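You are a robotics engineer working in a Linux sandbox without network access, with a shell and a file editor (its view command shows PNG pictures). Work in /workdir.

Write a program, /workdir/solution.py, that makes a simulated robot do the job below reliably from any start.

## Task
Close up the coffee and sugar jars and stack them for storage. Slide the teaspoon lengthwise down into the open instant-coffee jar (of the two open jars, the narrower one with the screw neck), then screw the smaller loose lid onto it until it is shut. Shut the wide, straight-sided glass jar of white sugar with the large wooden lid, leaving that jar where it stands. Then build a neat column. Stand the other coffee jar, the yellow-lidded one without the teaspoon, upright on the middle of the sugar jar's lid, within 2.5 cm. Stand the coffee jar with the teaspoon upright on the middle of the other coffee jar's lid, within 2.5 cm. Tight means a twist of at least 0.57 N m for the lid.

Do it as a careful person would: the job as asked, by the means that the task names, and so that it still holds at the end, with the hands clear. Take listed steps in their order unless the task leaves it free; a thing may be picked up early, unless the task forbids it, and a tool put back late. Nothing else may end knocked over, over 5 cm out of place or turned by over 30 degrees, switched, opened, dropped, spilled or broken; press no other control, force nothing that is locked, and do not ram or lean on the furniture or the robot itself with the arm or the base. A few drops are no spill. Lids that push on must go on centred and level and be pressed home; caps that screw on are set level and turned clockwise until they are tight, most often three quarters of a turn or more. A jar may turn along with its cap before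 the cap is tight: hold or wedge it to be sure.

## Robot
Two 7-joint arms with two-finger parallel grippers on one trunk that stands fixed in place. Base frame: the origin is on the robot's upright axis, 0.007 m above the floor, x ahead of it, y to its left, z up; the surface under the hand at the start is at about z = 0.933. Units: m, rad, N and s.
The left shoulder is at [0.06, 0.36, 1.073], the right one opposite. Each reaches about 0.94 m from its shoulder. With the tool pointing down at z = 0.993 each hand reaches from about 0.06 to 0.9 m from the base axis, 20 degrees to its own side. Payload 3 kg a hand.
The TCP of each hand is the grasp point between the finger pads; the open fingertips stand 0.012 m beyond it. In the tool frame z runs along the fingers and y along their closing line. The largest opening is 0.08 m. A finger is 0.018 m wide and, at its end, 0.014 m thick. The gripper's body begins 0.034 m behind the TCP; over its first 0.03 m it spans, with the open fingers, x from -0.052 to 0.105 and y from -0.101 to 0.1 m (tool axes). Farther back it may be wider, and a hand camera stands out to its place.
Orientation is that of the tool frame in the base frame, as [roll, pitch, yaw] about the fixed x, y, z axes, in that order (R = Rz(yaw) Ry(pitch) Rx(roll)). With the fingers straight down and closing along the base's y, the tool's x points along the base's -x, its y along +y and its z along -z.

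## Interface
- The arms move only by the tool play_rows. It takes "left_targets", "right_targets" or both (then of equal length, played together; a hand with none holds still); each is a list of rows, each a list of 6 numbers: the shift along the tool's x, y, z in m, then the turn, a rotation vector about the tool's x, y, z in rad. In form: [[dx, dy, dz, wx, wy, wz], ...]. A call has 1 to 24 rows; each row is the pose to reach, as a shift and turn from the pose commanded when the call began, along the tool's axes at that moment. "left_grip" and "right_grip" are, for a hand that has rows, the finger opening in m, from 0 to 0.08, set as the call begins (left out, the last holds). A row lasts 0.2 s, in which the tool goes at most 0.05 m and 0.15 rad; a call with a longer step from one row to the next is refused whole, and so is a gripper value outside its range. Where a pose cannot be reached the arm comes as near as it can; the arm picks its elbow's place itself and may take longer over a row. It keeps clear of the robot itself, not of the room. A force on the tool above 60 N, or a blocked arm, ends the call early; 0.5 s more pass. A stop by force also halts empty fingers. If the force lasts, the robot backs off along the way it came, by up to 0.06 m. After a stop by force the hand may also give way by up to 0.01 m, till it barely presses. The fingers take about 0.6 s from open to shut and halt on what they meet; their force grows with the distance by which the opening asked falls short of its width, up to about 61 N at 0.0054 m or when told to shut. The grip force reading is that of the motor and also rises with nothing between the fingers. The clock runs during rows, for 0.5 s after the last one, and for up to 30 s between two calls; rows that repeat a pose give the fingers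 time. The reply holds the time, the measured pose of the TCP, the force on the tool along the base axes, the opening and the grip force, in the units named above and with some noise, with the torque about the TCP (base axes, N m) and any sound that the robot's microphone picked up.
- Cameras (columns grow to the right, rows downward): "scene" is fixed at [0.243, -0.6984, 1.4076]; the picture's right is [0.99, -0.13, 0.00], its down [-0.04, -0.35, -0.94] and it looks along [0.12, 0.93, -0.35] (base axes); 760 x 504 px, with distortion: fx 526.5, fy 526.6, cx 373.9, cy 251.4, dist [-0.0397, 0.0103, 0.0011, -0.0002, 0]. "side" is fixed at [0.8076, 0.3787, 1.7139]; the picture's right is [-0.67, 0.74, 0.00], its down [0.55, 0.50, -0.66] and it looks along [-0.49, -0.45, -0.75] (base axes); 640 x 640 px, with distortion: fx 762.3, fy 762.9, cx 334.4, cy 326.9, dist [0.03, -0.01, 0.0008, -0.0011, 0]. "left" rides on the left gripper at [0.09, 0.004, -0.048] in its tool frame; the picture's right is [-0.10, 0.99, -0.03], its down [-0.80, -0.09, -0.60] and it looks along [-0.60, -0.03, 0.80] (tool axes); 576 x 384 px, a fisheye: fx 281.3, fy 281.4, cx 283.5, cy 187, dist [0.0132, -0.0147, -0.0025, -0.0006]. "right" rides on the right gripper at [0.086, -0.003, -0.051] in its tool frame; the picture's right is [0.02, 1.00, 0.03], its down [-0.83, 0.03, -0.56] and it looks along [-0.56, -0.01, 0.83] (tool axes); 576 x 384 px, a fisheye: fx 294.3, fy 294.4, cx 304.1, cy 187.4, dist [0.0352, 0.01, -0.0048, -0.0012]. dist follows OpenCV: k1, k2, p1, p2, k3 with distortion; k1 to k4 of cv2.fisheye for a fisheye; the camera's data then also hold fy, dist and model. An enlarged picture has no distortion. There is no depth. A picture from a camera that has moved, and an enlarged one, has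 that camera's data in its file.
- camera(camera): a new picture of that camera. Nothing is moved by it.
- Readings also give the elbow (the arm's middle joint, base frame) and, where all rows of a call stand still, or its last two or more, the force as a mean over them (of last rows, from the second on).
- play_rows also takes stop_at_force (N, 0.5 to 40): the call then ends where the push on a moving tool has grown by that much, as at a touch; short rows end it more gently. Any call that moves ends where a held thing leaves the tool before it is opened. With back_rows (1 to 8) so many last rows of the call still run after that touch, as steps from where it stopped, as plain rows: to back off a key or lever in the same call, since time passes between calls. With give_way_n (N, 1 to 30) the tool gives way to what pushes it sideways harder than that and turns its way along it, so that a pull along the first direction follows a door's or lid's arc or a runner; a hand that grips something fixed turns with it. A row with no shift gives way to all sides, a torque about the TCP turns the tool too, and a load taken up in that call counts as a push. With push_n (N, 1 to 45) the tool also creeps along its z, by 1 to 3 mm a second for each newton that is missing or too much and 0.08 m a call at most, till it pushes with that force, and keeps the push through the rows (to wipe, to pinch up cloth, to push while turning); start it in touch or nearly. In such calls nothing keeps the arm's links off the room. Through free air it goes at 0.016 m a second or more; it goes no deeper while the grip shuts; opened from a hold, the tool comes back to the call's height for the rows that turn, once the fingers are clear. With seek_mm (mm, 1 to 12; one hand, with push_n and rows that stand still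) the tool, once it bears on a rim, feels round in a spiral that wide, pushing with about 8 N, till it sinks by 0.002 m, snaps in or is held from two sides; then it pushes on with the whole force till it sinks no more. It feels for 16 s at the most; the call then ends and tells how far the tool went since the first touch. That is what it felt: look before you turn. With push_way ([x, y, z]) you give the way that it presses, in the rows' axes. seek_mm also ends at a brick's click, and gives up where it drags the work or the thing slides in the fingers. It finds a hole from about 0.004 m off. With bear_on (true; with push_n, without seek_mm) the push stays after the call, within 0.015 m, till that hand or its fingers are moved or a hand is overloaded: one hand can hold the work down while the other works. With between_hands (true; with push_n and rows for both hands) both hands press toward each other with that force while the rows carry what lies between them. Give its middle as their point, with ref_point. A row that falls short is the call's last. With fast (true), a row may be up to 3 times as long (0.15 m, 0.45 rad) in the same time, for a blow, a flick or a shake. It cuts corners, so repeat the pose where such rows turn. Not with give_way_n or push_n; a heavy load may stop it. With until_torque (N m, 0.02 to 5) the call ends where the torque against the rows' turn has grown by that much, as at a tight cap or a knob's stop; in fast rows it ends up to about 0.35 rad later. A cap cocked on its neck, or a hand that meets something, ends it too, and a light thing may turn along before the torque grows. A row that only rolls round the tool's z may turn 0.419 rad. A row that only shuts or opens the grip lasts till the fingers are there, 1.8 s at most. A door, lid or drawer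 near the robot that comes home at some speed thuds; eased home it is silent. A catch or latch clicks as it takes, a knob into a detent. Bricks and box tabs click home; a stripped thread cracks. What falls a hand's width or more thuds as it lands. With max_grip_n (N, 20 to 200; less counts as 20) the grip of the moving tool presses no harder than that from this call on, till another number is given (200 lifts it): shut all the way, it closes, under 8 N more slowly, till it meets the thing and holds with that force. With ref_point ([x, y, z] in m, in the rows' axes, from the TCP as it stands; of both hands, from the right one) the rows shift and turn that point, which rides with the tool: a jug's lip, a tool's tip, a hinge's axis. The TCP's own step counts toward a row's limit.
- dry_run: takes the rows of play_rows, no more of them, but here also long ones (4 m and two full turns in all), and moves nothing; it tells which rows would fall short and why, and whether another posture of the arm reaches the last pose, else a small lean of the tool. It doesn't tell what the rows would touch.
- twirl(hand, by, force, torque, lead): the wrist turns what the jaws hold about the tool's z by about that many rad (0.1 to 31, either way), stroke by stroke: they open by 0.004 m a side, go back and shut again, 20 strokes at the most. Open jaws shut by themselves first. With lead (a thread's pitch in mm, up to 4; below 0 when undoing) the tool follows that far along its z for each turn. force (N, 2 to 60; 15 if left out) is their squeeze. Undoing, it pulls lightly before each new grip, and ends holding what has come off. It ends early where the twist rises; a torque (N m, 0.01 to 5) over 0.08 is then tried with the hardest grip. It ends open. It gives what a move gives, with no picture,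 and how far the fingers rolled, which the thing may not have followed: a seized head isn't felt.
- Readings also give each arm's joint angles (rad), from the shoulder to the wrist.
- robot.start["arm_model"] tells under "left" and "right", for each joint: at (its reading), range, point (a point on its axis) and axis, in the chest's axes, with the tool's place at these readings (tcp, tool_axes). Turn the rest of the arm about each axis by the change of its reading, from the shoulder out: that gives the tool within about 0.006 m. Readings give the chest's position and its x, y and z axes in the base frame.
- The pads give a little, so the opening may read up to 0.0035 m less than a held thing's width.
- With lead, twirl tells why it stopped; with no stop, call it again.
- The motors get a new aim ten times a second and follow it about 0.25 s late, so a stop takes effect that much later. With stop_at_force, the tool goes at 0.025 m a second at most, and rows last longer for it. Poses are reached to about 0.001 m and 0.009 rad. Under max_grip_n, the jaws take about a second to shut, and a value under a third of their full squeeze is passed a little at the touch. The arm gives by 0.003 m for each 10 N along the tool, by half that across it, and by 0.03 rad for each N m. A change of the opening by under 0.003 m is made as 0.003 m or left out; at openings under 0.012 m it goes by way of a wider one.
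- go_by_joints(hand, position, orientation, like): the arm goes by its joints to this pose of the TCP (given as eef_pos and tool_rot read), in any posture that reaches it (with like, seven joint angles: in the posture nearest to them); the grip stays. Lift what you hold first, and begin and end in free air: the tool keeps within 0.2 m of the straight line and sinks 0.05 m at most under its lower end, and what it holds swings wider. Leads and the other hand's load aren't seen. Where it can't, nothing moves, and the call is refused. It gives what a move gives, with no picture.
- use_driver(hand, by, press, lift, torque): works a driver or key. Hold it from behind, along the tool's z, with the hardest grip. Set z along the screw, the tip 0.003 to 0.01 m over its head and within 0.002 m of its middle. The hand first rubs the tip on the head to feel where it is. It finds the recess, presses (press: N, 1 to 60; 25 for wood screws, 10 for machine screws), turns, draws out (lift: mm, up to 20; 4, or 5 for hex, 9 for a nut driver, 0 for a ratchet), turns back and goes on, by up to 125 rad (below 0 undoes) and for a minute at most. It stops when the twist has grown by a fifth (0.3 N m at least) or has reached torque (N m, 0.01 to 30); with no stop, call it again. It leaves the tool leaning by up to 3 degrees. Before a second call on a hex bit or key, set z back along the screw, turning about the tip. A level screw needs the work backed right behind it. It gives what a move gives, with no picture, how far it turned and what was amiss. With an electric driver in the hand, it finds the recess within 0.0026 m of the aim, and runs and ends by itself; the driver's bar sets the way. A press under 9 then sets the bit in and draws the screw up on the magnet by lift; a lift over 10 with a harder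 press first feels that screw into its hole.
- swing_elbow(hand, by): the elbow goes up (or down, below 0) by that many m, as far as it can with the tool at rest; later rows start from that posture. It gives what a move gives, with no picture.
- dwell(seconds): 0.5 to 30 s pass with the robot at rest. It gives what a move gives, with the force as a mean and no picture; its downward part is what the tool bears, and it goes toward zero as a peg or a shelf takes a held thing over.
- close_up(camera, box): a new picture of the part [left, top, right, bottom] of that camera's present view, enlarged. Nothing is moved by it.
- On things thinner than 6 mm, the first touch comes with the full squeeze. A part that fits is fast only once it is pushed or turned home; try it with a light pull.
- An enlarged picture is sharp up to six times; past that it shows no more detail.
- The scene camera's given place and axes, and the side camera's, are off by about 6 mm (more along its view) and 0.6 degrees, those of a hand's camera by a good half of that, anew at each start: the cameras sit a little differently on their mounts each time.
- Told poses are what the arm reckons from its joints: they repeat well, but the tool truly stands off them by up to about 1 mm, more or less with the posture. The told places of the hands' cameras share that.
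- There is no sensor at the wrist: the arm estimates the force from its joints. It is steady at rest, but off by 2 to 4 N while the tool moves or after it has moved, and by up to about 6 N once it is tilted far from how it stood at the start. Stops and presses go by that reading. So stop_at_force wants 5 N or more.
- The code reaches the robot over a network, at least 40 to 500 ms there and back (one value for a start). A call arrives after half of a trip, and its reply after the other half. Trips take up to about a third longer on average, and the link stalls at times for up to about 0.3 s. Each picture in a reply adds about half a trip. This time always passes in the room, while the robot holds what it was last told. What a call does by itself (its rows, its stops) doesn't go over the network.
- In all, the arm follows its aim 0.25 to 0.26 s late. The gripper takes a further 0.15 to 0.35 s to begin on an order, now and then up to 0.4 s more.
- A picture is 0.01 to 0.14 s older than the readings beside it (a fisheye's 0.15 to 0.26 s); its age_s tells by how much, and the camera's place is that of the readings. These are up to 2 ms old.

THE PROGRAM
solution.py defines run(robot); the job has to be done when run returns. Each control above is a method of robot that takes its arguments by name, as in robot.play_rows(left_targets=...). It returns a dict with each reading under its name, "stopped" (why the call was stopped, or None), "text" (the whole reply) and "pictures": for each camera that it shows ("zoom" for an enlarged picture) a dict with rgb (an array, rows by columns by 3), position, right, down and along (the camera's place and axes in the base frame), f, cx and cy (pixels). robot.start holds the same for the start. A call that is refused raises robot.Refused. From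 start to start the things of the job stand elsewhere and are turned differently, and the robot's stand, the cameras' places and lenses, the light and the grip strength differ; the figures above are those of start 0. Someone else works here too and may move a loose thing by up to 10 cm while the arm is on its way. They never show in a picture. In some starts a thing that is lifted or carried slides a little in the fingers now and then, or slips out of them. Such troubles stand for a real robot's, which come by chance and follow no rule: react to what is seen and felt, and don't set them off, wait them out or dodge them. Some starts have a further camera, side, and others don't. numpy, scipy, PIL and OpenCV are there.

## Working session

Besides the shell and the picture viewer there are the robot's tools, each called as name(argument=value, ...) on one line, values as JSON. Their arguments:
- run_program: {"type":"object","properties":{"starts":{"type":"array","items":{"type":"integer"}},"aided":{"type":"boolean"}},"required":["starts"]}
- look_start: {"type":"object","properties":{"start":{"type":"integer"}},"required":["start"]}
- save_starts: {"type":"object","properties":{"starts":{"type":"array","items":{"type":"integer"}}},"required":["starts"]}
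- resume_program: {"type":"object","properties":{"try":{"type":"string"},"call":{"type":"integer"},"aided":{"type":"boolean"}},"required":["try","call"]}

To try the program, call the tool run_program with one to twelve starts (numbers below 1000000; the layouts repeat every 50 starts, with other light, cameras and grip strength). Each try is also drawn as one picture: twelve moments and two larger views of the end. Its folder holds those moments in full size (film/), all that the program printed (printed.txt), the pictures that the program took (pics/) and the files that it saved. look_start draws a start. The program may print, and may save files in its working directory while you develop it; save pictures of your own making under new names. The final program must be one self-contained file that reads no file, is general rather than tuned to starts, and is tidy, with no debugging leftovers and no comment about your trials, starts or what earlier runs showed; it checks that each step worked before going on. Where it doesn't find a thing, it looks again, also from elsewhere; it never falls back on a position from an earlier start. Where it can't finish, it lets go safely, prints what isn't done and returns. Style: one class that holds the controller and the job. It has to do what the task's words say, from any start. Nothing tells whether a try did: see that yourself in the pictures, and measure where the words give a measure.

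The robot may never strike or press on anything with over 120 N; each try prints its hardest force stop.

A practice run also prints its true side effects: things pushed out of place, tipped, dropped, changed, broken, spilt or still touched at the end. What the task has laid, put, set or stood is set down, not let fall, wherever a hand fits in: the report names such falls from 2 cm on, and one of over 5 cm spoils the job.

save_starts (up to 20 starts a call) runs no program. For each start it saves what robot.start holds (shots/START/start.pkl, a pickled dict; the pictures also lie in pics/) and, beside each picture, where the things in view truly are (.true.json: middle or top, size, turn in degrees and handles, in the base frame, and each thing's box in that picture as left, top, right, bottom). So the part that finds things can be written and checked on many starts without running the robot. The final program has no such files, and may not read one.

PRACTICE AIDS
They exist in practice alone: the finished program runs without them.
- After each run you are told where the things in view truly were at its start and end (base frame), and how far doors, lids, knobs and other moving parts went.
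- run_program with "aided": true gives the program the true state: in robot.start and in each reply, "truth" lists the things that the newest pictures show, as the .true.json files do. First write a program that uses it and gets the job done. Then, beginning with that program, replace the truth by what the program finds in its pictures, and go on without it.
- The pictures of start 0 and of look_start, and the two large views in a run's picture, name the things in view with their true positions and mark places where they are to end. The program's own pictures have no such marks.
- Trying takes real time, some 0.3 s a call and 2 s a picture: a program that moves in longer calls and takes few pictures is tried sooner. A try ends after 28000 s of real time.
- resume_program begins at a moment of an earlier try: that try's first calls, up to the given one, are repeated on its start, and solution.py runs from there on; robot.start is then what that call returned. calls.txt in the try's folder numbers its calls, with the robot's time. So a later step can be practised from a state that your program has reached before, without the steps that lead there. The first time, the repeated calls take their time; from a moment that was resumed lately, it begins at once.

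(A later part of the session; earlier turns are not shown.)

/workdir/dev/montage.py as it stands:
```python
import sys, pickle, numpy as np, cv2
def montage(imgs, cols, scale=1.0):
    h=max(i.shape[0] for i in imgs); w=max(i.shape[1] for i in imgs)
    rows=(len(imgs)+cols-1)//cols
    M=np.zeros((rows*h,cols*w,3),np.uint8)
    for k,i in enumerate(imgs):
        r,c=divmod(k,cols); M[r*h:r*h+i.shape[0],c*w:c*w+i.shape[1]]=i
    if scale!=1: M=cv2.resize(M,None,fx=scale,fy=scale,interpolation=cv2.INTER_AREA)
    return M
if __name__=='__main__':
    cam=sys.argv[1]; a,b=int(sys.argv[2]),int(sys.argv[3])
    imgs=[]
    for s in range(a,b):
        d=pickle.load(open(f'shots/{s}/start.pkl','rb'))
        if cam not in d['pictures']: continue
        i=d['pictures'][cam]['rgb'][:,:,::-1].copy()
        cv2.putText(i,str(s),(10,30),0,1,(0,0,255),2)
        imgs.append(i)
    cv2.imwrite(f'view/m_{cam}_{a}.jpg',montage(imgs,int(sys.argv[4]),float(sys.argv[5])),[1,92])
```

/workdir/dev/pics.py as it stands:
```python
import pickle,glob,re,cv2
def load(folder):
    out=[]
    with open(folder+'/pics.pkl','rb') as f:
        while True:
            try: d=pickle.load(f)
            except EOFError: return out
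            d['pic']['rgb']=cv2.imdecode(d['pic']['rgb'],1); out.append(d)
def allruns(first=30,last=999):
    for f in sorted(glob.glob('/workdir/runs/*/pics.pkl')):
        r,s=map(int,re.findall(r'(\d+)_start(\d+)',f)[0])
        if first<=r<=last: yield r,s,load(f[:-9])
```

run_program(starts=[640,646,649,636,611,613,609,624,607,637,605,633])

```text
start 640: the program ran to its end; ended at 712 s after 348 calls; force stops 0; side effects: none; picture: runs/082_start640/film.png
truly, at the start (base frame, m): teaspoon middle [0.324, -0.027, 0.94], turned -179.0 degrees; coffee jar top [0.238, 0.134, 0.937], turned 5.0 degrees; coffee jar middle [0.238, 0.134, 1.015], turned 5.0 degrees; glass storage jar middle [0.458, 0.061, 1.015], turned -87.0 degrees; coffee jar middle [0.579, 0.065, 1.015], turned -82.0 degrees; lid middle [0.326, -0.112, 0.946], turned -89.0 degrees; lid middle [0.579, 0.065, 1.087], turned -82.0 degrees; lid middle [0.507, 0.251, 0.946], turned -88.0 degrees; badly stained scouring sponge middle [0.643, 0.479, 0.953]; saucer middle [0.543, -0.276, 0.944], turned -77.0 degrees
truly, at the end (base frame, m): teaspoon middle [0.456, 0.058, 1.346], turned -80.0 degrees; coffee jar top [0.457, 0.062, 1.283], turned 45.0 degrees; coffee jar middle [0.457, 0.062, 1.36], turned 45.0 degrees; glass storage jar middle [0.458, 0.061, 1.015], turned -87.0 degrees; coffee jar middle [0.457, 0.062, 1.194], turned -81.0 degrees; lid middle [0.458, 0.061, 1.1], turned -90.0 degrees; lid middle [0.457, 0.062, 1.266], turned -81.0 degrees; enamel mug middle [0.358, -0.508, 0.973], turned -93.0 degrees
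truly, parts that move: spray bottle trigger turns from 0 (shut) to 20 (open) degrees: -0 at the start, -0 to -0 on the way, -0 at the end
The job is done.

start 646: the program ran to its end; ended at 946 s after 407 calls; force stops 0; side effects: none; picture: runs/082_start646/film.png
truly, at the start (base frame, m): teaspoon middle [0.657, 0.048, 0.953], turned 148.0 degrees; coffee jar top [0.694, 0.185, 0.95], turned -99.0 degrees; coffee jar middle [0.694, 0.185, 1.027], turned -99.0 degrees; glass storage jar middle [0.744, -0.236, 1.028], turned 9.0 degrees; coffee jar middle [0.866, 0.053, 1.027], turned -56.0 degrees; lid middle [0.679, -0.105, 0.958], turned -81.0 degrees; lid middle [0.865, 0.053, 1.099], turned -56.0 degrees
truly, at the end (base frame, m): teaspoon middle [0.743, -0.233, 1.359], turned 91.0 degrees; coffee jar top [0.744, -0.236, 1.296], turned 118.0 degrees; coffee jar middle [0.744, -0.236, 1.373], turned 118.0 degrees; glass storage jar middle [0.744, -0.236, 1.028], turned 9.0 degrees; coffee jar middle [0.744, -0.236, 1.207], turned -96.0 degrees; lid middle [0.744, -0.236, 1.112], turned -79.0 degrees; lid middle [0.744, -0.236, 1.279], turned -96.0 degrees
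truly, parts that move: spray bottle trigger turns from 0 (shut) to 20 (open) degrees: -0 at the start, -0 to -0 on the way, -0 at the end
The job is done.

start 649: the program ran to its end; ended at 739 s after 363 calls; force stops 0; side effects: none; picture: runs/082_start649/film.png
truly, at the start (base frame, m): teaspoon middle [0.378, 0.127, 0.949], turned 101.0 degrees; coffee jar top [0.492, 0.165, 0.946], turned -12.0 degrees; coffee jar middle [0.492, 0.165, 1.023], turned -12.0 degrees; glass storage jar middle [0.545, 0.0, 1.024], turned -82.0 degrees; coffee jar middle [0.658, 0.021, 1.023], turned 21.0 degrees; lid middle [0.458, -0.165, 0.954], turned -88.0 degrees; lid middle [0.658, 0.021, 1.095], turned 21.0 degrees; lid middle [0.621, 0.23, 0.955], turned -86.0 degrees
truly, at the end (base frame, m): teaspoon middle [0.545, -0.002, 1.355], turned -124.0 degrees; coffee jar top [0.547, 0.0, 1.291], turned -124.0 degrees; coffee jar middle [0.547, 0.0, 1.369], turned -124.0 degrees; glass storage jar middle [0.545, 0.0, 1.024], turned -82.0 degrees; coffee jar middle [0.544, 0.0, 1.203], turned 21.0 degrees; lid middle [0.545, 0.0, 1.108], turned -87.0 degrees; lid middle [0.544, 0.0, 1.274], turned 21.0 degrees
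The job is done.

start 636: the program ran to its end; ended at 916 s after 443 calls; force stops 0; side effects: none; picture: runs/082_start636/film.png
truly, at the start (base frame, m): teaspoon middle [0.224, 0.199, 0.948], turned 113.0 degrees; coffee jar middle [0.272, 0.021, 1.022], turned -84.0 degrees; glass storage jar middle [0.364, -0.264, 1.022], turned 16.0 degrees; coffee jar middle [0.503, -0.036, 1.022], turned -126.0 degrees; lid middle [0.275, -0.106, 0.953], turned -95.0 degrees; lid middle [0.503, -0.036, 1.094], turned -126.0 degrees; lid middle [0.487, 0.246, 0.953], turned -86.0 degrees; spray bottle trigger middle [0.702, -0.434, 1.166], turned to -0.0 degrees (shut 0.0, open 20.0)
truly, at the end (base frame, m): teaspoon middle [0.362, -0.268, 1.353], turned -84.0 degrees; coffee jar top [0.363, -0.264, 1.29], turned -171.0 degrees; coffee jar middle [0.363, -0.264, 1.368], turned -171.0 degrees; glass storage jar middle [0.364, -0.264, 1.022], turned 16.0 degrees; coffee jar middle [0.363, -0.264, 1.201], turned -166.0 degrees; lid middle [0.364, -0.264, 1.107], turned -60.0 degrees; lid middle [0.363, -0.264, 1.273], turned -166.0 degrees; lid middle [0.363, -0.264, 1.44], turned -72.0 degrees; enamel mug middle [0.361, -0.491, 0.98], turned -112.0 degrees
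truly, parts that move: spray bottle trigger turns from 0 (shut) to 20 (open) degrees: -0 at the start, -0 to -0 on the way, -0 at the end
Trouble while putting the teaspoon into the coffee jar: a move ended early (stopped in row 5 (right hand): the held thing left the tool; the commanded pose is now the measured one)
Trouble while putting the teaspoon into the coffee jar: the fingers missed the teaspoon
The job is done.

start 611: the program ran to its end; ended at 717 s after 366 calls; force stops 0; side effects: none; picture: runs/082_start611/film.png
truly, at the start (base frame, m): teaspoon middle [0.537, -0.001, 0.946], turned -28.0 degrees; coffee jar top [0.612, 0.175, 0.943], turned -125.0 degrees; coffee jar middle [0.612, 0.175, 1.021], turned -125.0 degrees; glass storage jar middle [0.697, -0.255, 1.021], turned 123.0 degrees; coffee jar middle [0.801, 0.097, 1.021], turned -91.0 degrees; lid middle [0.597, -0.121, 0.952], turned -79.0 degrees; lid middle [0.801, 0.097, 1.093], turned -91.0 degrees
truly, at the end (base frame, m): teaspoon middle [0.698, -0.25, 1.352], turned 95.0 degrees; coffee jar top [0.698, -0.253, 1.289], turned 96.0 degrees; coffee jar middle [0.698, -0.253, 1.367], turned 96.0 degrees; glass storage jar middle [0.697, -0.255, 1.021], turned 123.0 degrees; coffee jar middle [0.698, -0.253, 1.2], turned -91.0 degrees; lid middle [0.697, -0.255, 1.106], turned -44.0 degrees; lid middle [0.698, -0.253, 1.272], turned -91.0 degrees; lid middle [0.698, -0.253, 1.439], turned 153.0 degrees
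truly, parts that move: spray bottle trigger turns from 0 (shut) to 20 (open) degrees: -0 at the start, -0 to -0 on the way, -0 at the end
The job is done.

start 613: the program ran to its end; ended at 767 s after 370 calls; force stops 0; side effects: none; picture: runs/082_start613/film.png
truly, at the start (base frame, m): teaspoon middle [0.495, 0.128, 0.947], turned -141.0 degrees; coffee jar middle [0.637, 0.04, 1.021], turned -56.0 degrees; glass storage jar middle [0.734, -0.232, 1.022], turned 46.0 degrees; coffee jar middle [0.687, -0.084, 1.021], turned -149.0 degrees; lid middle [0.515, -0.241, 0.953], turned -88.0 degrees; lid middle [0.687, -0.084, 1.093], turned -149.0 degrees
truly, at the end (base frame, m): teaspoon middle [0.733, -0.235, 1.353], turned -133.0 degrees; coffee jar top [0.735, -0.232, 1.29], turned -103.0 degrees; coffee jar middle [0.735, -0.232, 1.367], turned -103.0 degrees; glass storage jar middle [0.734, -0.232, 1.022], turned 46.0 degrees; coffee jar middle [0.734, -0.232, 1.201], turned -149.0 degrees; lid middle [0.734, -0.232, 1.107], turned -89.0 degrees; lid middle [0.734, -0.232, 1.273], turned -149.0 degrees
truly, parts that move: spray bottle trigger turns from 0 (shut) to 20 (open) degrees: -0 at the start, -0 to -0 on the way, -0 at the end
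The job is done.

start 609: the program ran to its end; ended at 811 s after 403 calls; force stops 0; side effects: none; picture: runs/082_start609/film.png
truly, at the start (base frame, m): teaspoon middle [0.485, 0.079, 0.953], turned 71.0 degrees; coffee jar top [0.551, 0.268, 0.95], turned -81.0 degrees; coffee jar middle [0.551, 0.268, 1.027], turned -81.0 degrees; glass storage jar middle [0.628, -0.166, 1.028], turned 96.0 degrees; coffee jar middle [0.717, 0.017, 1.027], turned -104.0 degrees; lid middle [0.507, -0.175, 0.959], turned -84.0 degrees; lid middle [0.717, 0.017, 1.099], turned -104.0 degrees
truly, at the end (base frame, m): teaspoon middle [0.626, -0.165, 1.359], turned 172.0 degrees; coffee jar top [0.629, -0.166, 1.296], turned 145.0 degrees; coffee jar middle [0.629, -0.166, 1.373], turned 145.0 degrees; glass storage jar middle [0.628, -0.166, 1.028], turned 96.0 degrees; coffee jar middle [0.629, -0.167, 1.207], turned -105.0 degrees; lid middle [0.628, -0.166, 1.113], turned -84.0 degrees; lid middle [0.629, -0.167, 1.279], turned -105.0 degrees; lid middle [0.629, -0.166, 1.445], turned -130.0 degrees
truly, parts that move: spray bottle trigger turns from 0 (shut) to 20 (open) degrees: -0 at the start, -0 to -0 on the way, -0 at the end
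The job is done.

start 624: the program ran to its end; ended at 731 s after 365 calls; force stops 0; side effects: none; picture: runs/082_start624/film.png
truly, at the start (base frame, m): teaspoon middle [0.482, 0.115, 0.938], turned -56.0 degrees; coffee jar top [0.613, 0.112, 0.935], turned 86.0 degrees; coffee jar middle [0.613, 0.112, 1.013], turned 86.0 degrees; glass storage jar middle [0.651, -0.114, 1.013], turned -168.0 degrees; coffee jar middle [0.791, -0.03, 1.013], turned -100.0 degrees; lid middle [0.502, -0.164, 0.944], turned -90.0 degrees; lid middle [0.791, -0.03, 1.085], turned -100.0 degrees
truly, at the end (base frame, m): teaspoon middle [0.649, -0.114, 1.344], turned 141.0 degrees; coffee jar top [0.652, -0.114, 1.281], turned -12.0 degrees; coffee jar middle [0.652, -0.114, 1.359], turned -12.0 degrees; glass storage jar middle [0.651, -0.114, 1.013], turned -168.0 degrees; coffee jar middle [0.651, -0.114, 1.192], turned -100.0 degrees; lid middle [0.651, -0.114, 1.098], turned -89.0 degrees; lid middle [0.651, -0.114, 1.264], turned -100.0 degrees; enamel mug middle [0.486, -0.596, 0.971], turned -107.0 degrees
The job is done.

start 607: the program ran to its end; ended at 758 s after 339 calls; force stops 0; side effects: none; picture: runs/082_start607/film.png
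truly, at the start (base frame, m): teaspoon middle [0.252, 0.284, 0.943], turned 23.0 degrees; coffee jar top [0.355, 0.167, 0.94], turned -154.0 degrees; coffee jar middle [0.355, 0.167, 1.017], turned -154.0 degrees; glass storage jar middle [0.44, -0.085, 1.018], turned 67.0 degrees; coffee jar middle [0.486, 0.116, 1.017], turned 172.0 degrees; lid middle [0.281, -0.085, 0.948], turned -84.0 degrees; lid middle [0.486, 0.116, 1.089], turned 172.0 degrees; lid middle [0.478, 0.289, 0.949], turned -86.0 degrees
truly, at the end (base frame, m): teaspoon middle [0.437, -0.087, 1.349], turned 175.0 degrees; coffee jar top [0.441, -0.086, 1.286], turned -99.0 degrees; coffee jar middle [0.441, -0.086, 1.363], turned -99.0 degrees; glass storage jar middle [0.44, -0.084, 1.018], turned 67.0 degrees; coffee jar middle [0.44, -0.086, 1.197], turned 131.0 degrees; lid middle [0.44, -0.084, 1.102], turned -84.0 degrees; lid middle [0.44, -0.086, 1.269], turned 131.0 degrees; enamel mug middle [0.321, -0.428, 0.976], turned -122.0 degrees; lid middle [0.441, -0.086, 1.435], turned 108.0 degrees
truly, parts that move: spray bottle trigger turns from 0 (shut) to 20 (open) degrees: -0 at the start, -0 to -0 on the way, -0 at the end
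The job is done.

start 637: the program ran to its end; ended at 755 s after 396 calls; force stops 0; side effects: none; picture: runs/082_start637/film.png
truly, at the start (base frame, m): teaspoon middle [0.233, 0.105, 0.954], turned -159.0 degrees; coffee jar top [0.359, 0.147, 0.951], turned -95.0 degrees; coffee jar middle [0.359, 0.147, 1.028], turned -95.0 degrees; glass storage jar middle [0.456, -0.115, 1.029], turned -106.0 degrees; coffee jar middle [0.5, 0.105, 1.028], turned -6.0 degrees; lid middle [0.273, -0.18, 0.959], turned -83.0 degrees; lid middle [0.5, 0.105, 1.1], turned -6.0 degrees
truly, at the end (base frame, m): teaspoon middle [0.456, -0.112, 1.36], turned 134.0 degrees; coffee jar top [0.458, -0.115, 1.296], turned 75.0 degrees; coffee jar middle [0.458, -0.115, 1.374], turned 75.0 degrees; glass storage jar middle [0.456, -0.115, 1.029], turned -106.0 degrees; coffee jar middle [0.457, -0.115, 1.208], turned -48.0 degrees; lid middle [0.456, -0.115, 1.113], turned -82.0 degrees; lid middle [0.457, -0.115, 1.28], turned -48.0 degrees; lid middle [0.458, -0.115, 1.446], turned -56.0 degrees; spray bottle trigger middle [0.708, -0.476, 1.172], turned to -0.0 degrees (shut 0.0, open 20.0); enamel mug middle [0.3, -0.495, 0.987], turned -101.0 degrees
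truly, parts that move: spray bottle trigger turns from 0 (shut) to 20 (open) degrees: -0 at the start, -0 to -0 on the way, -0 at the end
The job is done.

start 605: the program ran to its end; ended at 805 s after 382 calls; force stops 0; side effects: none; picture: runs/082_start605/film.png
truly, at the start (base frame, m): teaspoon middle [0.322, 0.064, 0.949], turned -75.0 degrees; coffee jar top [0.407, 0.081, 0.946], turned 81.0 degrees; coffee jar middle [0.407, 0.081, 1.024], turned 81.0 degrees; glass storage jar middle [0.426, -0.167, 1.024], turned 22.0 degrees; coffee jar middle [0.543, -0.092, 1.024], turned -178.0 degrees; lid middle [0.289, -0.224, 0.955], turned -91.0 degrees; lid middle [0.543, -0.092, 1.096], turned -178.0 degrees; spray bottle trigger middle [0.711, -0.542, 1.167], turned to -0.0 degrees (shut 0.0, open 20.0); lid middle [0.519, 0.14, 0.955], turned -94.0 degrees; saucer middle [0.573, -0.417, 0.952], turned -97.0 degrees
truly, at the end (base frame, m): teaspoon middle [0.425, -0.172, 1.355], turned -123.0 degrees; coffee jar top [0.425, -0.168, 1.292], turned -6.0 degrees; coffee jar middle [0.425, -0.168, 1.37], turned -6.0 degrees; glass storage jar middle [0.426, -0.167, 1.024], turned 22.0 degrees; coffee jar middle [0.425, -0.168, 1.203], turned -178.0 degrees; lid middle [0.426, -0.167, 1.109], turned -94.0 degrees; lid middle [0.425, -0.168, 1.275], turned -178.0 degrees
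truly, parts that move: spray bottle trigger turns from 0 (shut) to 20 (open) degrees: -0 at the start, -0 to -0 on the way, -0 at the end
The job is done.

start 633: the program ran to its end; ended at 827 s after 401 calls; force stops 0; side effects: none; picture: runs/082_start633/film.png
truly, at the start (base frame, m): teaspoon middle [0.286, 0.071, 0.938], turned 179.0 degrees; coffee jar top [0.449, 0.231, 0.935], turned -25.0 degrees; coffee jar middle [0.449, 0.231, 1.012], turned -25.0 degrees; glass storage jar middle [0.534, -0.138, 1.013], turned -133.0 degrees; coffee jar middle [0.564, 0.073, 1.012], turned -7.0 degrees; lid middle [0.329, -0.127, 0.944], turned -94.0 degrees; lid middle [0.564, 0.073, 1.084], turned -7.0 degrees; lid middle [0.572, 0.221, 0.944], turned -95.0 degrees; badly stained scouring sponge middle [0.732, 0.415, 0.951]
truly, at the end (base frame, m): teaspoon middle [0.534, -0.139, 1.344], turned 86.0 degrees; coffee jar top [0.534, -0.143, 1.281], turned 175.0 degrees; coffee jar middle [0.534, -0.143, 1.359], turned 175.0 degrees; glass storage jar middle [0.534, -0.138, 1.013], turned -133.0 degrees; coffee jar middle [0.535, -0.142, 1.192], turned -10.0 degrees; lid middle [0.534, -0.138, 1.098], turned -95.0 degrees; lid middle [0.535, -0.142, 1.264], turned -10.0 degrees
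truly, parts that move: spray bottle trigger turns from 0 (shut) to 20 (open) degrees: -0 at the start, -0 to -0 on the way, -0 at the end
Trouble while standing the jar with the teaspoon on top: the left hand has lost its firm hold
The job is done.
```

View /workdir/runs/082_start636/film.png

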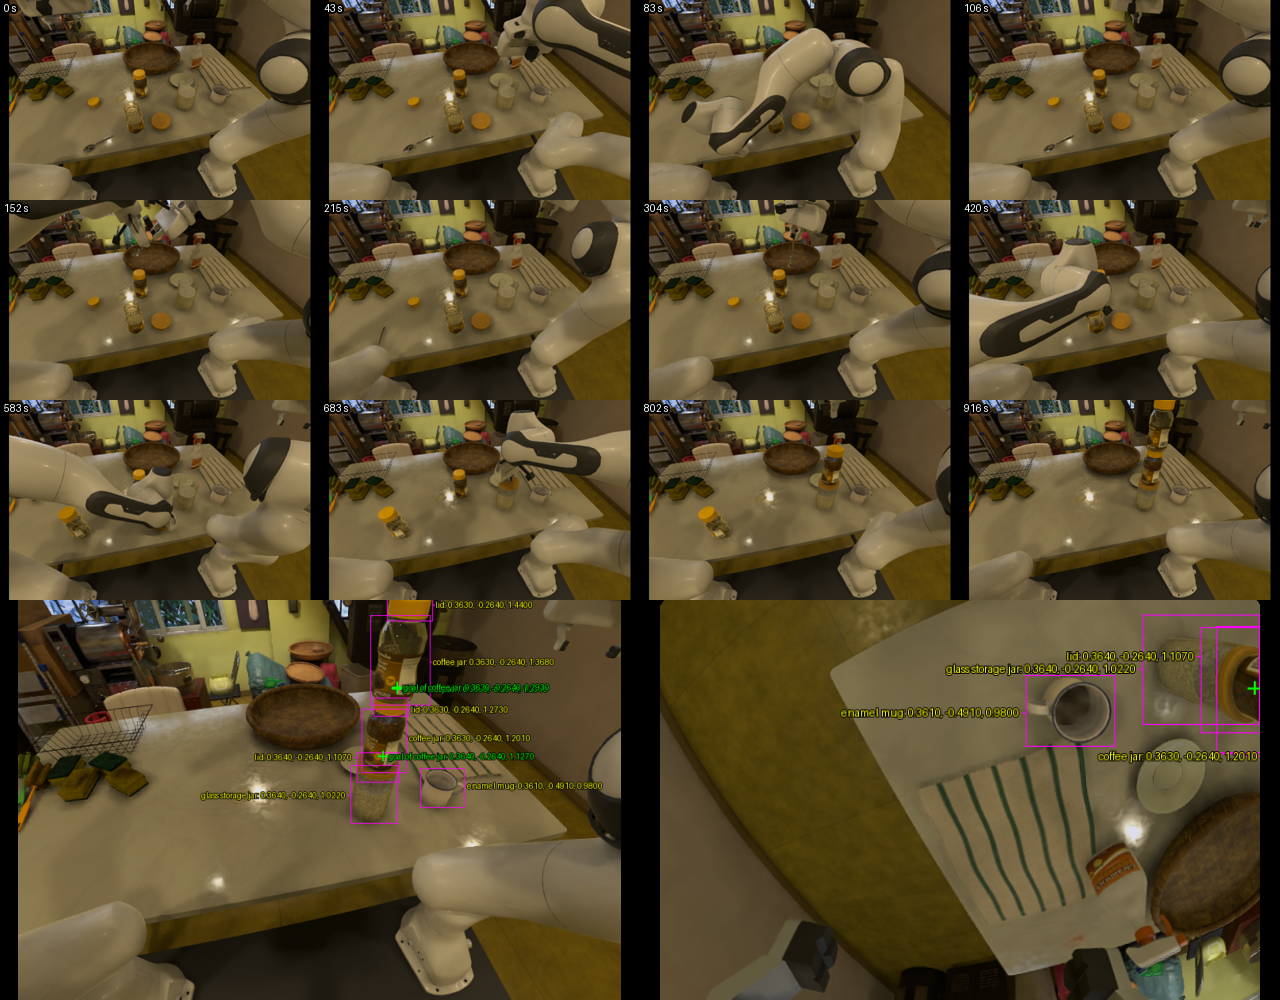

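run_program(starts=[600,601,602,603,604,606,608,610,612,614,615,616])

```text
start 600: the program ran to its end; ended at 804 s after 337 calls; force stops 0; side effects: none; picture: runs/083_start600/film.png
truly, at the start (base frame, m): teaspoon middle [0.359, -0.008, 0.94], turned 153.0 degrees; coffee jar top [0.372, 0.174, 0.937], turned -62.0 degrees; coffee jar middle [0.372, 0.174, 1.014], turned -62.0 degrees; glass storage jar middle [0.551, -0.052, 1.015], turned -87.0 degrees; coffee jar middle [0.546, 0.127, 1.014], turned -154.0 degrees; lid middle [0.33, -0.113, 0.945], turned -89.0 degrees; lid middle [0.546, 0.127, 1.086], turned -154.0 degrees
truly, at the end (base frame, m): teaspoon middle [0.547, -0.049, 1.346], turned 80.0 degrees; coffee jar top [0.548, -0.052, 1.283], turned -133.0 degrees; coffee jar middle [0.548, -0.052, 1.36], turned -133.0 degrees; glass storage jar middle [0.551, -0.052, 1.015], turned -87.0 degrees; coffee jar middle [0.551, -0.052, 1.194], turned -154.0 degrees; lid middle [0.551, -0.052, 1.099], turned -125.0 degrees; lid middle [0.551, -0.052, 1.266], turned -154.0 degrees; enamel mug middle [0.391, -0.51, 0.973], turned -37.0 degrees
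truly, parts that move: spray bottle trigger turns from 0 (shut) to 20 (open) degrees: -0 at the start, -0 to -0 on the way, -0 at the end
The job is done.

start 601: the program ran to its end; ended at 782 s after 355 calls; force stops 0; side effects: none; picture: runs/083_start601/film.png
truly, at the start (base frame, m): teaspoon middle [0.31, -0.087, 0.944], turned -22.0 degrees; coffee jar top [0.374, 0.085, 0.941], turned -93.0 degrees; coffee jar middle [0.374, 0.085, 1.018], turned -93.0 degrees; glass storage jar middle [0.546, -0.233, 1.019], turned -1.0 degrees; coffee jar middle [0.543, -0.032, 1.018], turned -102.0 degrees; lid middle [0.323, -0.188, 0.95], turned -93.0 degrees; lid middle [0.543, -0.032, 1.09], turned -102.0 degrees; lid middle [0.556, 0.155, 0.95], turned -95.0 degrees
truly, at the end (base frame, m): teaspoon middle [0.544, -0.23, 1.35], turned 137.0 degrees; coffee jar top [0.545, -0.233, 1.287], turned 140.0 degrees; coffee jar middle [0.545, -0.233, 1.364], turned 140.0 degrees; glass storage jar middle [0.546, -0.233, 1.019], turned -1.0 degrees; coffee jar middle [0.545, -0.233, 1.198], turned -104.0 degrees; lid middle [0.546, -0.233, 1.104], turned -93.0 degrees; lid middle [0.545, -0.233, 1.27], turned -104.0 degrees; enamel mug middle [0.293, -0.524, 0.977], turned -100.0 degrees
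truly, parts that move: spray bottle trigger turns from 0 (shut) to 20 (open) degrees: -0 at the start, -0 to -0 on the way, -0 at the end
Trouble while standing the jar with the teaspoon on top: the left hand has lost its firm hold
The job is done.

start 602: the program ran to its end; ended at 864 s after 424 calls; force stops 0; side effects: none; picture: runs/083_start602/film.png
truly, at the start (base frame, m): teaspoon middle [0.346, -0.034, 0.947], turned 9.0 degrees; coffee jar top [0.311, 0.105, 0.944], turned 133.0 degrees; coffee jar middle [0.311, 0.105, 1.022], turned 133.0 degrees; glass storage jar middle [0.569, -0.115, 1.022], turned -86.0 degrees; coffee jar middle [0.527, 0.034, 1.022], turned 0.0 degrees; lid middle [0.343, -0.189, 0.953], turned -91.0 degrees; lid middle [0.527, 0.034, 1.094], turned 0.0 degrees; lid middle [0.537, 0.212, 0.953], turned -84.0 degrees
truly, at the end (base frame, m): teaspoon middle [0.57, -0.111, 1.353], turned 51.0 degrees; coffee jar top [0.569, -0.115, 1.29], turned 48.0 degrees; coffee jar middle [0.569, -0.115, 1.368], turned 48.0 degrees; glass storage jar middle [0.569, -0.115, 1.022], turned -86.0 degrees; coffee jar middle [0.569, -0.116, 1.201], turned 0.0 degrees; lid middle [0.569, -0.115, 1.107], turned -93.0 degrees; lid middle [0.569, -0.116, 1.273], turned 0.0 degrees; enamel mug middle [0.382, -0.554, 0.98], turned -128.0 degrees; lid middle [0.569, -0.115, 1.44], turned -67.0 degrees
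truly, parts that move: spray bottle trigger turns from 0 (shut) to 20 (open) degrees: -0 at the start, -0 to -0 on the way, -0 at the end
Trouble while putting the teaspoon into the coffee jar: the fingers missed the teaspoon
Trouble while putting the teaspoon into the coffee jar: the fingers missed the teaspoon
The job is done.

start 603: the program ran to its end; ended at 762 s after 335 calls; force stops 0; side effects: none; picture: runs/083_start603/film.png
truly, at the start (base frame, m): teaspoon middle [0.399, 0.013, 0.951], turned 131.0 degrees; coffee jar top [0.316, 0.193, 0.948], turned -125.0 degrees; coffee jar middle [0.316, 0.193, 1.026], turned -125.0 degrees; glass storage jar middle [0.545, -0.123, 1.026], turned 121.0 degrees; coffee jar middle [0.715, 0.198, 1.026], turned -164.0 degrees; lid middle [0.423, -0.189, 0.957], turned -89.0 degrees; lid middle [0.715, 0.198, 1.098], turned -164.0 degrees; lid middle [0.595, 0.204, 0.957], turned -81.0 degrees
truly, at the end (base frame, m): teaspoon middle [0.546, -0.116, 1.357], turned 93.0 degrees; coffee jar top [0.546, -0.119, 1.294], turned 153.0 degrees; coffee jar middle [0.546, -0.119, 1.371], turned 153.0 degrees; glass storage jar middle [0.545, -0.123, 1.026], turned 121.0 degrees; coffee jar middle [0.545, -0.124, 1.205], turned -164.0 degrees; lid middle [0.545, -0.123, 1.111], turned -87.0 degrees; lid middle [0.545, -0.124, 1.277], turned -164.0 degrees; lid middle [0.546, -0.119, 1.443], turned -49.0 degrees; enamel mug middle [0.495, -0.487, 0.984], turned -98.0 degrees
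truly, parts that move: spray bottle trigger turns from 0 (shut) to 20 (open) degrees: -0 at the start, -0 to -0 on the way, -0 at the end
The job is done.

start 604: the program ran to its end; ended at 835 s after 352 calls; force stops 0; side effects: none; picture: runs/083_start604/film.png
truly, at the start (base frame, m): teaspoon middle [0.418, -0.016, 0.94], turned -155.0 degrees; coffee jar top [0.556, 0.146, 0.937], turned -146.0 degrees; coffee jar middle [0.556, 0.146, 1.015], turned -146.0 degrees; glass storage jar middle [0.666, -0.18, 1.015], turned -1.0 degrees; coffee jar middle [0.69, 0.064, 1.015], turned 142.0 degrees; lid middle [0.484, -0.159, 0.946], turned -86.0 degrees; lid middle [0.69, 0.064, 1.087], turned 142.0 degrees
truly, at the end (base frame, m): teaspoon middle [0.671, -0.181, 1.346], turned -16.0 degrees; coffee jar top [0.667, -0.182, 1.283], turned 11.0 degrees; coffee jar middle [0.667, -0.182, 1.36], turned 11.0 degrees; glass storage jar middle [0.666, -0.18, 1.015], turned -1.0 degrees; coffee jar middle [0.666, -0.18, 1.194], turned 140.0 degrees; lid middle [0.666, -0.18, 1.1], turned -87.0 degrees; lid middle [0.666, -0.18, 1.266], turned 140.0 degrees; lid middle [0.667, -0.182, 1.432], turned 39.0 degrees
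truly, parts that move: spray bottle trigger turns from 0 (shut) to 20 (open) degrees: -0 at the start, -0 to -0 on the way, -0 at the end
The job is done.

start 606: the program ran to its end; ended at 838 s after 400 calls; force stops 0; side effects: none; picture: runs/083_start606/film.png
truly, at the start (base frame, m): teaspoon middle [0.273, 0.011, 0.954], turned 105.0 degrees; coffee jar top [0.296, 0.221, 0.951], turned -97.0 degrees; coffee jar middle [0.296, 0.221, 1.028], turned -97.0 degrees; glass storage jar middle [0.45, -0.155, 1.029], turned 129.0 degrees; coffee jar middle [0.49, 0.036, 1.028], turned 18.0 degrees; lid middle [0.324, -0.164, 0.959], turned -83.0 degrees; lid middle [0.49, 0.036, 1.1], turned 18.0 degrees; lid middle [0.474, 0.226, 0.96], turned -89.0 degrees; saucer middle [0.544, -0.313, 0.956], turned -86.0 degrees
truly, at the end (base frame, m): teaspoon middle [0.449, -0.152, 1.36], turned 85.0 degrees; coffee jar top [0.449, -0.156, 1.296], turned 85.0 degrees; coffee jar middle [0.449, -0.156, 1.374], turned 85.0 degrees; glass storage jar middle [0.45, -0.155, 1.029], turned 129.0 degrees; coffee jar middle [0.451, -0.155, 1.208], turned 16.0 degrees; lid middle [0.45, -0.155, 1.113], turned -84.0 degrees; lid middle [0.451, -0.155, 1.279], turned 16.0 degrees; enamel mug middle [0.438, -0.575, 0.987], turned -66.0 degrees
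truly, parts that move: spray bottle trigger turns from 0 (shut) to 20 (open) degrees: -0 at the start, -0 to -0 on the way, -0 at the end
Trouble while putting the teaspoon into the coffee jar: a move ended early (stopped in row 7 (left hand): the held thing left the tool; the commanded pose is now the measured one)
Trouble while standing the full coffee jar on the sugar jar: the right hand has lost its firm hold
The job is done.

start 608: the program ran to its end; ended at 710 s after 345 calls; force stops 0; side effects: none; picture: runs/083_start608/film.png
truly, at the start (base frame, m): teaspoon middle [0.346, 0.247, 0.944], turned 11.0 degrees; coffee jar top [0.301, 0.105, 0.941], turned 121.0 degrees; coffee jar middle [0.301, 0.105, 1.019], turned 121.0 degrees; glass storage jar middle [0.563, -0.127, 1.019], turned -75.0 degrees; coffee jar middle [0.513, 0.043, 1.019], turned -71.0 degrees; lid middle [0.324, -0.124, 0.95], turned -95.0 degrees; lid middle [0.513, 0.043, 1.091], turned -71.0 degrees
truly, at the end (base frame, m): teaspoon middle [0.346, 0.247, 0.944], turned 11.0 degrees; coffee jar top [0.301, 0.105, 0.941], turned 121.0 degrees; coffee jar middle [0.301, 0.105, 1.019], turned 121.0 degrees; glass storage jar middle [0.563, -0.127, 1.019], turned -75.0 degrees; coffee jar middle [0.513, 0.043, 1.019], turned -71.0 degrees; lid middle [0.324, -0.124, 0.95], turned -95.0 degrees; lid middle [0.513, 0.043, 1.091], turned -71.0 degrees; enamel mug middle [0.355, -0.532, 0.977], turned -124.0 degrees
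truly, parts that move: spray bottle trigger turns from 0 (shut) to 20 (open) degrees: -0 at the start, -0 to -0 on the way, -0 at the end
Trouble while finding the things: not in sight: screw cap, full coffee jar
Trouble while finding the things: not in sight: screw cap, full coffee jar
Trouble while finding the things: not in sight: screw cap, full coffee jar
Trouble while finding the things: not in sight: screw cap, full coffee jar
Trouble while finding the things: not in sight: screw cap, full coffee jar
Not done: finding the things; putting the teaspoon into the coffee jar; setting the cap on that jar; screwing the cap down; tightening the cap; shutting the sugar jar; standing the full coffee jar on the sugar jar; standing the jar with the teaspoon on top

start 610: the program ran to its end; ended at 899 s after 397 calls; force stops 0; side effects: none; picture: runs/083_start610/film.png
truly, at the start (base frame, m): teaspoon middle [0.34, 0.041, 0.937], turned 138.0 degrees; coffee jar top [0.31, 0.204, 0.934], turned 37.0 degrees; coffee jar middle [0.31, 0.204, 1.011], turned 37.0 degrees; glass storage jar middle [0.362, -0.267, 1.012], turned 98.0 degrees; coffee jar middle [0.487, -0.04, 1.011], turned 36.0 degrees; lid middle [0.249, -0.128, 0.943], turned -91.0 degrees; lid middle [0.487, -0.04, 1.083], turned 36.0 degrees; spray bottle trigger middle [0.696, -0.417, 1.155], turned to -0.0 degrees (shut 0.0, open 20.0)
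truly, at the end (base frame, m): teaspoon middle [0.368, -0.271, 1.343], turned -46.0 degrees; coffee jar top [0.366, -0.268, 1.28], turned 75.0 degrees; coffee jar middle [0.366, -0.268, 1.358], turned 75.0 degrees; glass storage jar middle [0.362, -0.267, 1.012], turned 98.0 degrees; coffee jar middle [0.366, -0.268, 1.191], turned 0.0 degrees; lid middle [0.362, -0.267, 1.097], turned -89.0 degrees; lid middle [0.366, -0.268, 1.263], turned 0.0 degrees; lid middle [0.366, -0.268, 1.43], turned -127.0 degrees; enamel mug middle [0.304, -0.537, 0.97], turned -116.0 degrees
truly, parts that move: spray bottle trigger turns from 0 (shut) to 20 (open) degrees: -0 at the start, -0 to -0 on the way, -0 at the end
Trouble while setting the cap on that jar: the right hand has lost its firm hold
Trouble while setting the cap on that jar: a move ended early (stopped in row 7 (left hand): the held thing left the tool; the commanded pose is now the measured one)
The job is done.

start 612: the program ran to its end; ended at 737 s after 362 calls; force stops 0; side effects: none; picture: runs/083_start612/film.png
truly, at the start (base frame, m): teaspoon middle [0.308, 0.223, 0.957], turned 46.0 degrees; coffee jar top [0.429, 0.162, 0.954], turned -85.0 degrees; coffee jar middle [0.429, 0.162, 1.031], turned -85.0 degrees; glass storage jar middle [0.503, -0.127, 1.032], turned -81.0 degrees; coffee jar middle [0.558, 0.134, 1.031], turned 67.0 degrees; lid middle [0.341, -0.098, 0.962], turned -86.0 degrees; lid middle [0.558, 0.134, 1.103], turned 67.0 degrees; lid middle [0.503, 0.281, 0.963], turned -86.0 degrees
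truly, at the end (base frame, m): teaspoon middle [0.504, -0.122, 1.363], turned 112.0 degrees; coffee jar top [0.504, -0.126, 1.299], turned 175.0 degrees; coffee jar middle [0.504, -0.126, 1.377], turned 175.0 degrees; glass storage jar middle [0.503, -0.127, 1.032], turned -81.0 degrees; coffee jar middle [0.504, -0.126, 1.211], turned 67.0 degrees; lid middle [0.503, -0.127, 1.116], turned -90.0 degrees; lid middle [0.504, -0.126, 1.283], turned 67.0 degrees; lid middle [0.504, -0.126, 1.449], turned 0.0 degrees; enamel mug middle [0.434, -0.43, 0.99], turned -88.0 degrees
truly, parts that move: spray bottle trigger turns from 0 (shut) to 20 (open) degrees: -0 at the start, -0 to -0 on the way, -0 at the end
The job is done.

start 614: the program ran to its end; ended at 809 s after 382 calls; force stops 0; side effects: none; picture: runs/083_start614/film.png
truly, at the start (base frame, m): teaspoon middle [0.291, 0.05, 0.941], turned -140.0 degrees; coffee jar top [0.387, 0.195, 0.938], turned -20.0 degrees; coffee jar middle [0.387, 0.195, 1.016], turned -20.0 degrees; glass storage jar middle [0.534, -0.143, 1.016], turned 44.0 degrees; coffee jar middle [0.545, 0.028, 1.016], turned -149.0 degrees; lid middle [0.317, -0.173, 0.947], turned -83.0 degrees; lid middle [0.545, 0.028, 1.088], turned -149.0 degrees; lid middle [0.499, 0.21, 0.947], turned -82.0 degrees
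truly, at the end (base frame, m): teaspoon middle [0.531, -0.143, 1.348], turned -155.0 degrees; coffee jar top [0.534, -0.143, 1.284], turned -92.0 degrees; coffee jar middle [0.534, -0.143, 1.362], turned -92.0 degrees; glass storage jar middle [0.534, -0.143, 1.016], turned 44.0 degrees; coffee jar middle [0.535, -0.143, 1.196], turned -149.0 degrees; lid middle [0.534, -0.143, 1.101], turned -82.0 degrees; lid middle [0.535, -0.143, 1.268], turned -149.0 degrees; lid middle [0.534, -0.143, 1.434], turned 95.0 degrees; enamel mug middle [0.324, -0.499, 0.974], turned -57.0 degrees
truly, parts that move: spray bottle trigger turns from 0 (shut) to 20 (open) degrees: -0 at the start, -0 to -0 on the way, -0 at the end
The job is done.

start 615: the program ran to its end; ended at 783 s after 353 calls; force stops 0; side effects: none; picture: runs/083_start615/film.png
truly, at the start (base frame, m): teaspoon middle [0.352, -0.031, 0.94], turned -40.0 degrees; coffee jar top [0.348, 0.096, 0.937], turned 25.0 degrees; coffee jar middle [0.348, 0.096, 1.014], turned 25.0 degrees; glass storage jar middle [0.465, -0.219, 1.015], turned 23.0 degrees; coffee jar middle [0.561, -0.047, 1.014], turned 108.0 degrees; lid middle [0.31, -0.186, 0.945], turned -96.0 degrees; lid middle [0.561, -0.047, 1.086], turned 108.0 degrees; lid middle [0.551, 0.159, 0.946], turned -96.0 degrees
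truly, at the end (base frame, m): teaspoon middle [0.471, -0.219, 1.346], turned 2.0 degrees; coffee jar top [0.468, -0.22, 1.283], turned -30.0 degrees; coffee jar middle [0.468, -0.22, 1.36], turned -30.0 degrees; glass storage jar middle [0.465, -0.219, 1.015], turned 23.0 degrees; coffee jar middle [0.466, -0.219, 1.194], turned 108.0 degrees; lid middle [0.465, -0.219, 1.099], turned -94.0 degrees; lid middle [0.466, -0.219, 1.266], turned 108.0 degrees; enamel mug middle [0.367, -0.607, 0.973], turned -73.0 degrees; lid middle [0.468, -0.22, 1.432], turned -61.0 degrees
truly, parts that move: spray bottle trigger turns from 0 (shut) to 20 (open) degrees: -0 at the start, -0 to -0 on the way, -0 at the end
The job is done.

start 616: the program ran to its end; ended at 788 s after 361 calls; force stops 0; side effects: none; picture: runs/083_start616/film.png
truly, at the start (base frame, m): teaspoon middle [0.365, -0.001, 0.938], turned -127.0 degrees; coffee jar top [0.268, 0.132, 0.935], turned 160.0 degrees; coffee jar middle [0.268, 0.132, 1.013], turned 160.0 degrees; glass storage jar middle [0.439, -0.289, 1.013], turned 34.0 degrees; coffee jar middle [0.548, 0.077, 1.013], turned -130.0 degrees; lid middle [0.314, -0.171, 0.944], turned -87.0 degrees; lid middle [0.548, 0.077, 1.085], turned -130.0 degrees; spray bottle trigger middle [0.786, -0.425, 1.156], turned to -0.0 degrees (shut 0.0, open 20.0); saucer middle [0.644, -0.372, 0.942], turned -52.0 degrees; lid middle [0.474, 0.234, 0.944], turned -87.0 degrees
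truly, at the end (base frame, m): teaspoon middle [0.435, -0.291, 1.344], turned -156.0 degrees; coffee jar top [0.439, -0.291, 1.281], turned -65.0 degrees; coffee jar middle [0.439, -0.291, 1.358], turned -65.0 degrees; glass storage jar middle [0.439, -0.289, 1.013], turned 34.0 degrees; coffee jar middle [0.439, -0.29, 1.192], turned 150.0 degrees; lid middle [0.439, -0.289, 1.098], turned -87.0 degrees; lid middle [0.439, -0.29, 1.264], turned 150.0 degrees; lid middle [0.439, -0.291, 1.43], turned 112.0 degrees
truly, parts that move: spray bottle trigger turns from 0 (shut) to 20 (open) degrees: -0 at the start, -0 to -0 on the way, -0 at the end
The job is done.
```

```bash
cd /workdir && ls runs/083_start608/pics | head -12 | tr '\n' ' '; cat dev/mont.py; python3 dev/mont.py 083_start608 1 6 3; cat dev/v_surv.py; cat dev/env.py; ls runs/*/pics.pkl | wc -l; cat runs/083_start608/pics/$(ls runs/083_start608/pics | grep json | sed -n 6p) | tr -d ' \n' | cut -c1-400
```

```text
000_left.json 000_left.png 000_right.json 000_right.png 000_scene.json 000_scene.png 000_side.json 000_side.png 004_left.json 004_left.png 008_left.json 008_left.png import cv2,numpy as np,glob,sys
run,lo,n=sys.argv[1],int(sys.argv[2]),int(sys.argv[3]); w=int(sys.argv[4]) if len(sys.argv)>4 else 5
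num=lambda f:int(f.split('/')[-1].split('_')[0])
fs=[f for f in sorted(glob.glob(f'runs/{run}/pics/*.png'),key=num) if num(f)>=lo][:n]
s=1400//w
ims=[cv2.resize(cv2.imread(f),(s,s*5//6)) for f in fs]
for f,i in zip(fs,ims): cv2.putText(i,f.split('/')[-1][:-4],(5,20),0,0.6,(0,0,255),2)
ims+=[0*ims[0]]*(-len(ims)%w)
cv2.imwrite('/tmp/m.png',np.vstack([np.hstack(ims[i:i+w]) for i in range(0,len(ims),w)]))
exec(open('/workdir/dev/env.py').read())
from pics import load
from montage import montage
D=[d for d in load('runs/'+sys.argv[1]) if d['tag']=='survey'][6*int(sys.argv[2]):][:6]; T=D[-1]['tr']['sugar'][5]
V=[view_from(d['pic']) for d in D]; C=[cues_of(v,T) for v in V]
g=lambda a: np.dstack([a*255]*3).astype(np.uint8)[::-1,::-1]
cv2.imwrite('view/a.jpg',montage([V[i]['rgb'][:,:,::-1] for i in (0,1)]+[g(cue_map(V,C,k,T+0.005)) for k in ('table','smooth')],2),[1,92])
import sys,glob,pickle
sys.path.insert(0,'/workdir/dev')
for f in sorted(glob.glob('/workdir/src/*.py')): pass
exec(compile(''.join(open(f).read() for f in sorted(glob.glob('/workdir/src/*.py'))),'/tmp/all_src.py','exec'))
open('/tmp/all_src.py','w').write(''.join(open(f).read() for f in sorted(glob.glob('/workdir/src/*.py'))))
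np.set_printoptions(suppress=True,precision=4,linewidth=160)
108
{"position":[0.5198,0.2596,1.4599],"right":[-0.9993,-0.0353,-0.0159],"down":[-0.0374,0.9865,0.1595],"along":[0.0101,0.16,-0.9871],"f":307.9,"cx":298.3,"cy":195.8,"fy":308.0,"dist":[0.0202,-0.0148,-0.0104,-0.001],"model":"fisheye","age_s":0.193}
```

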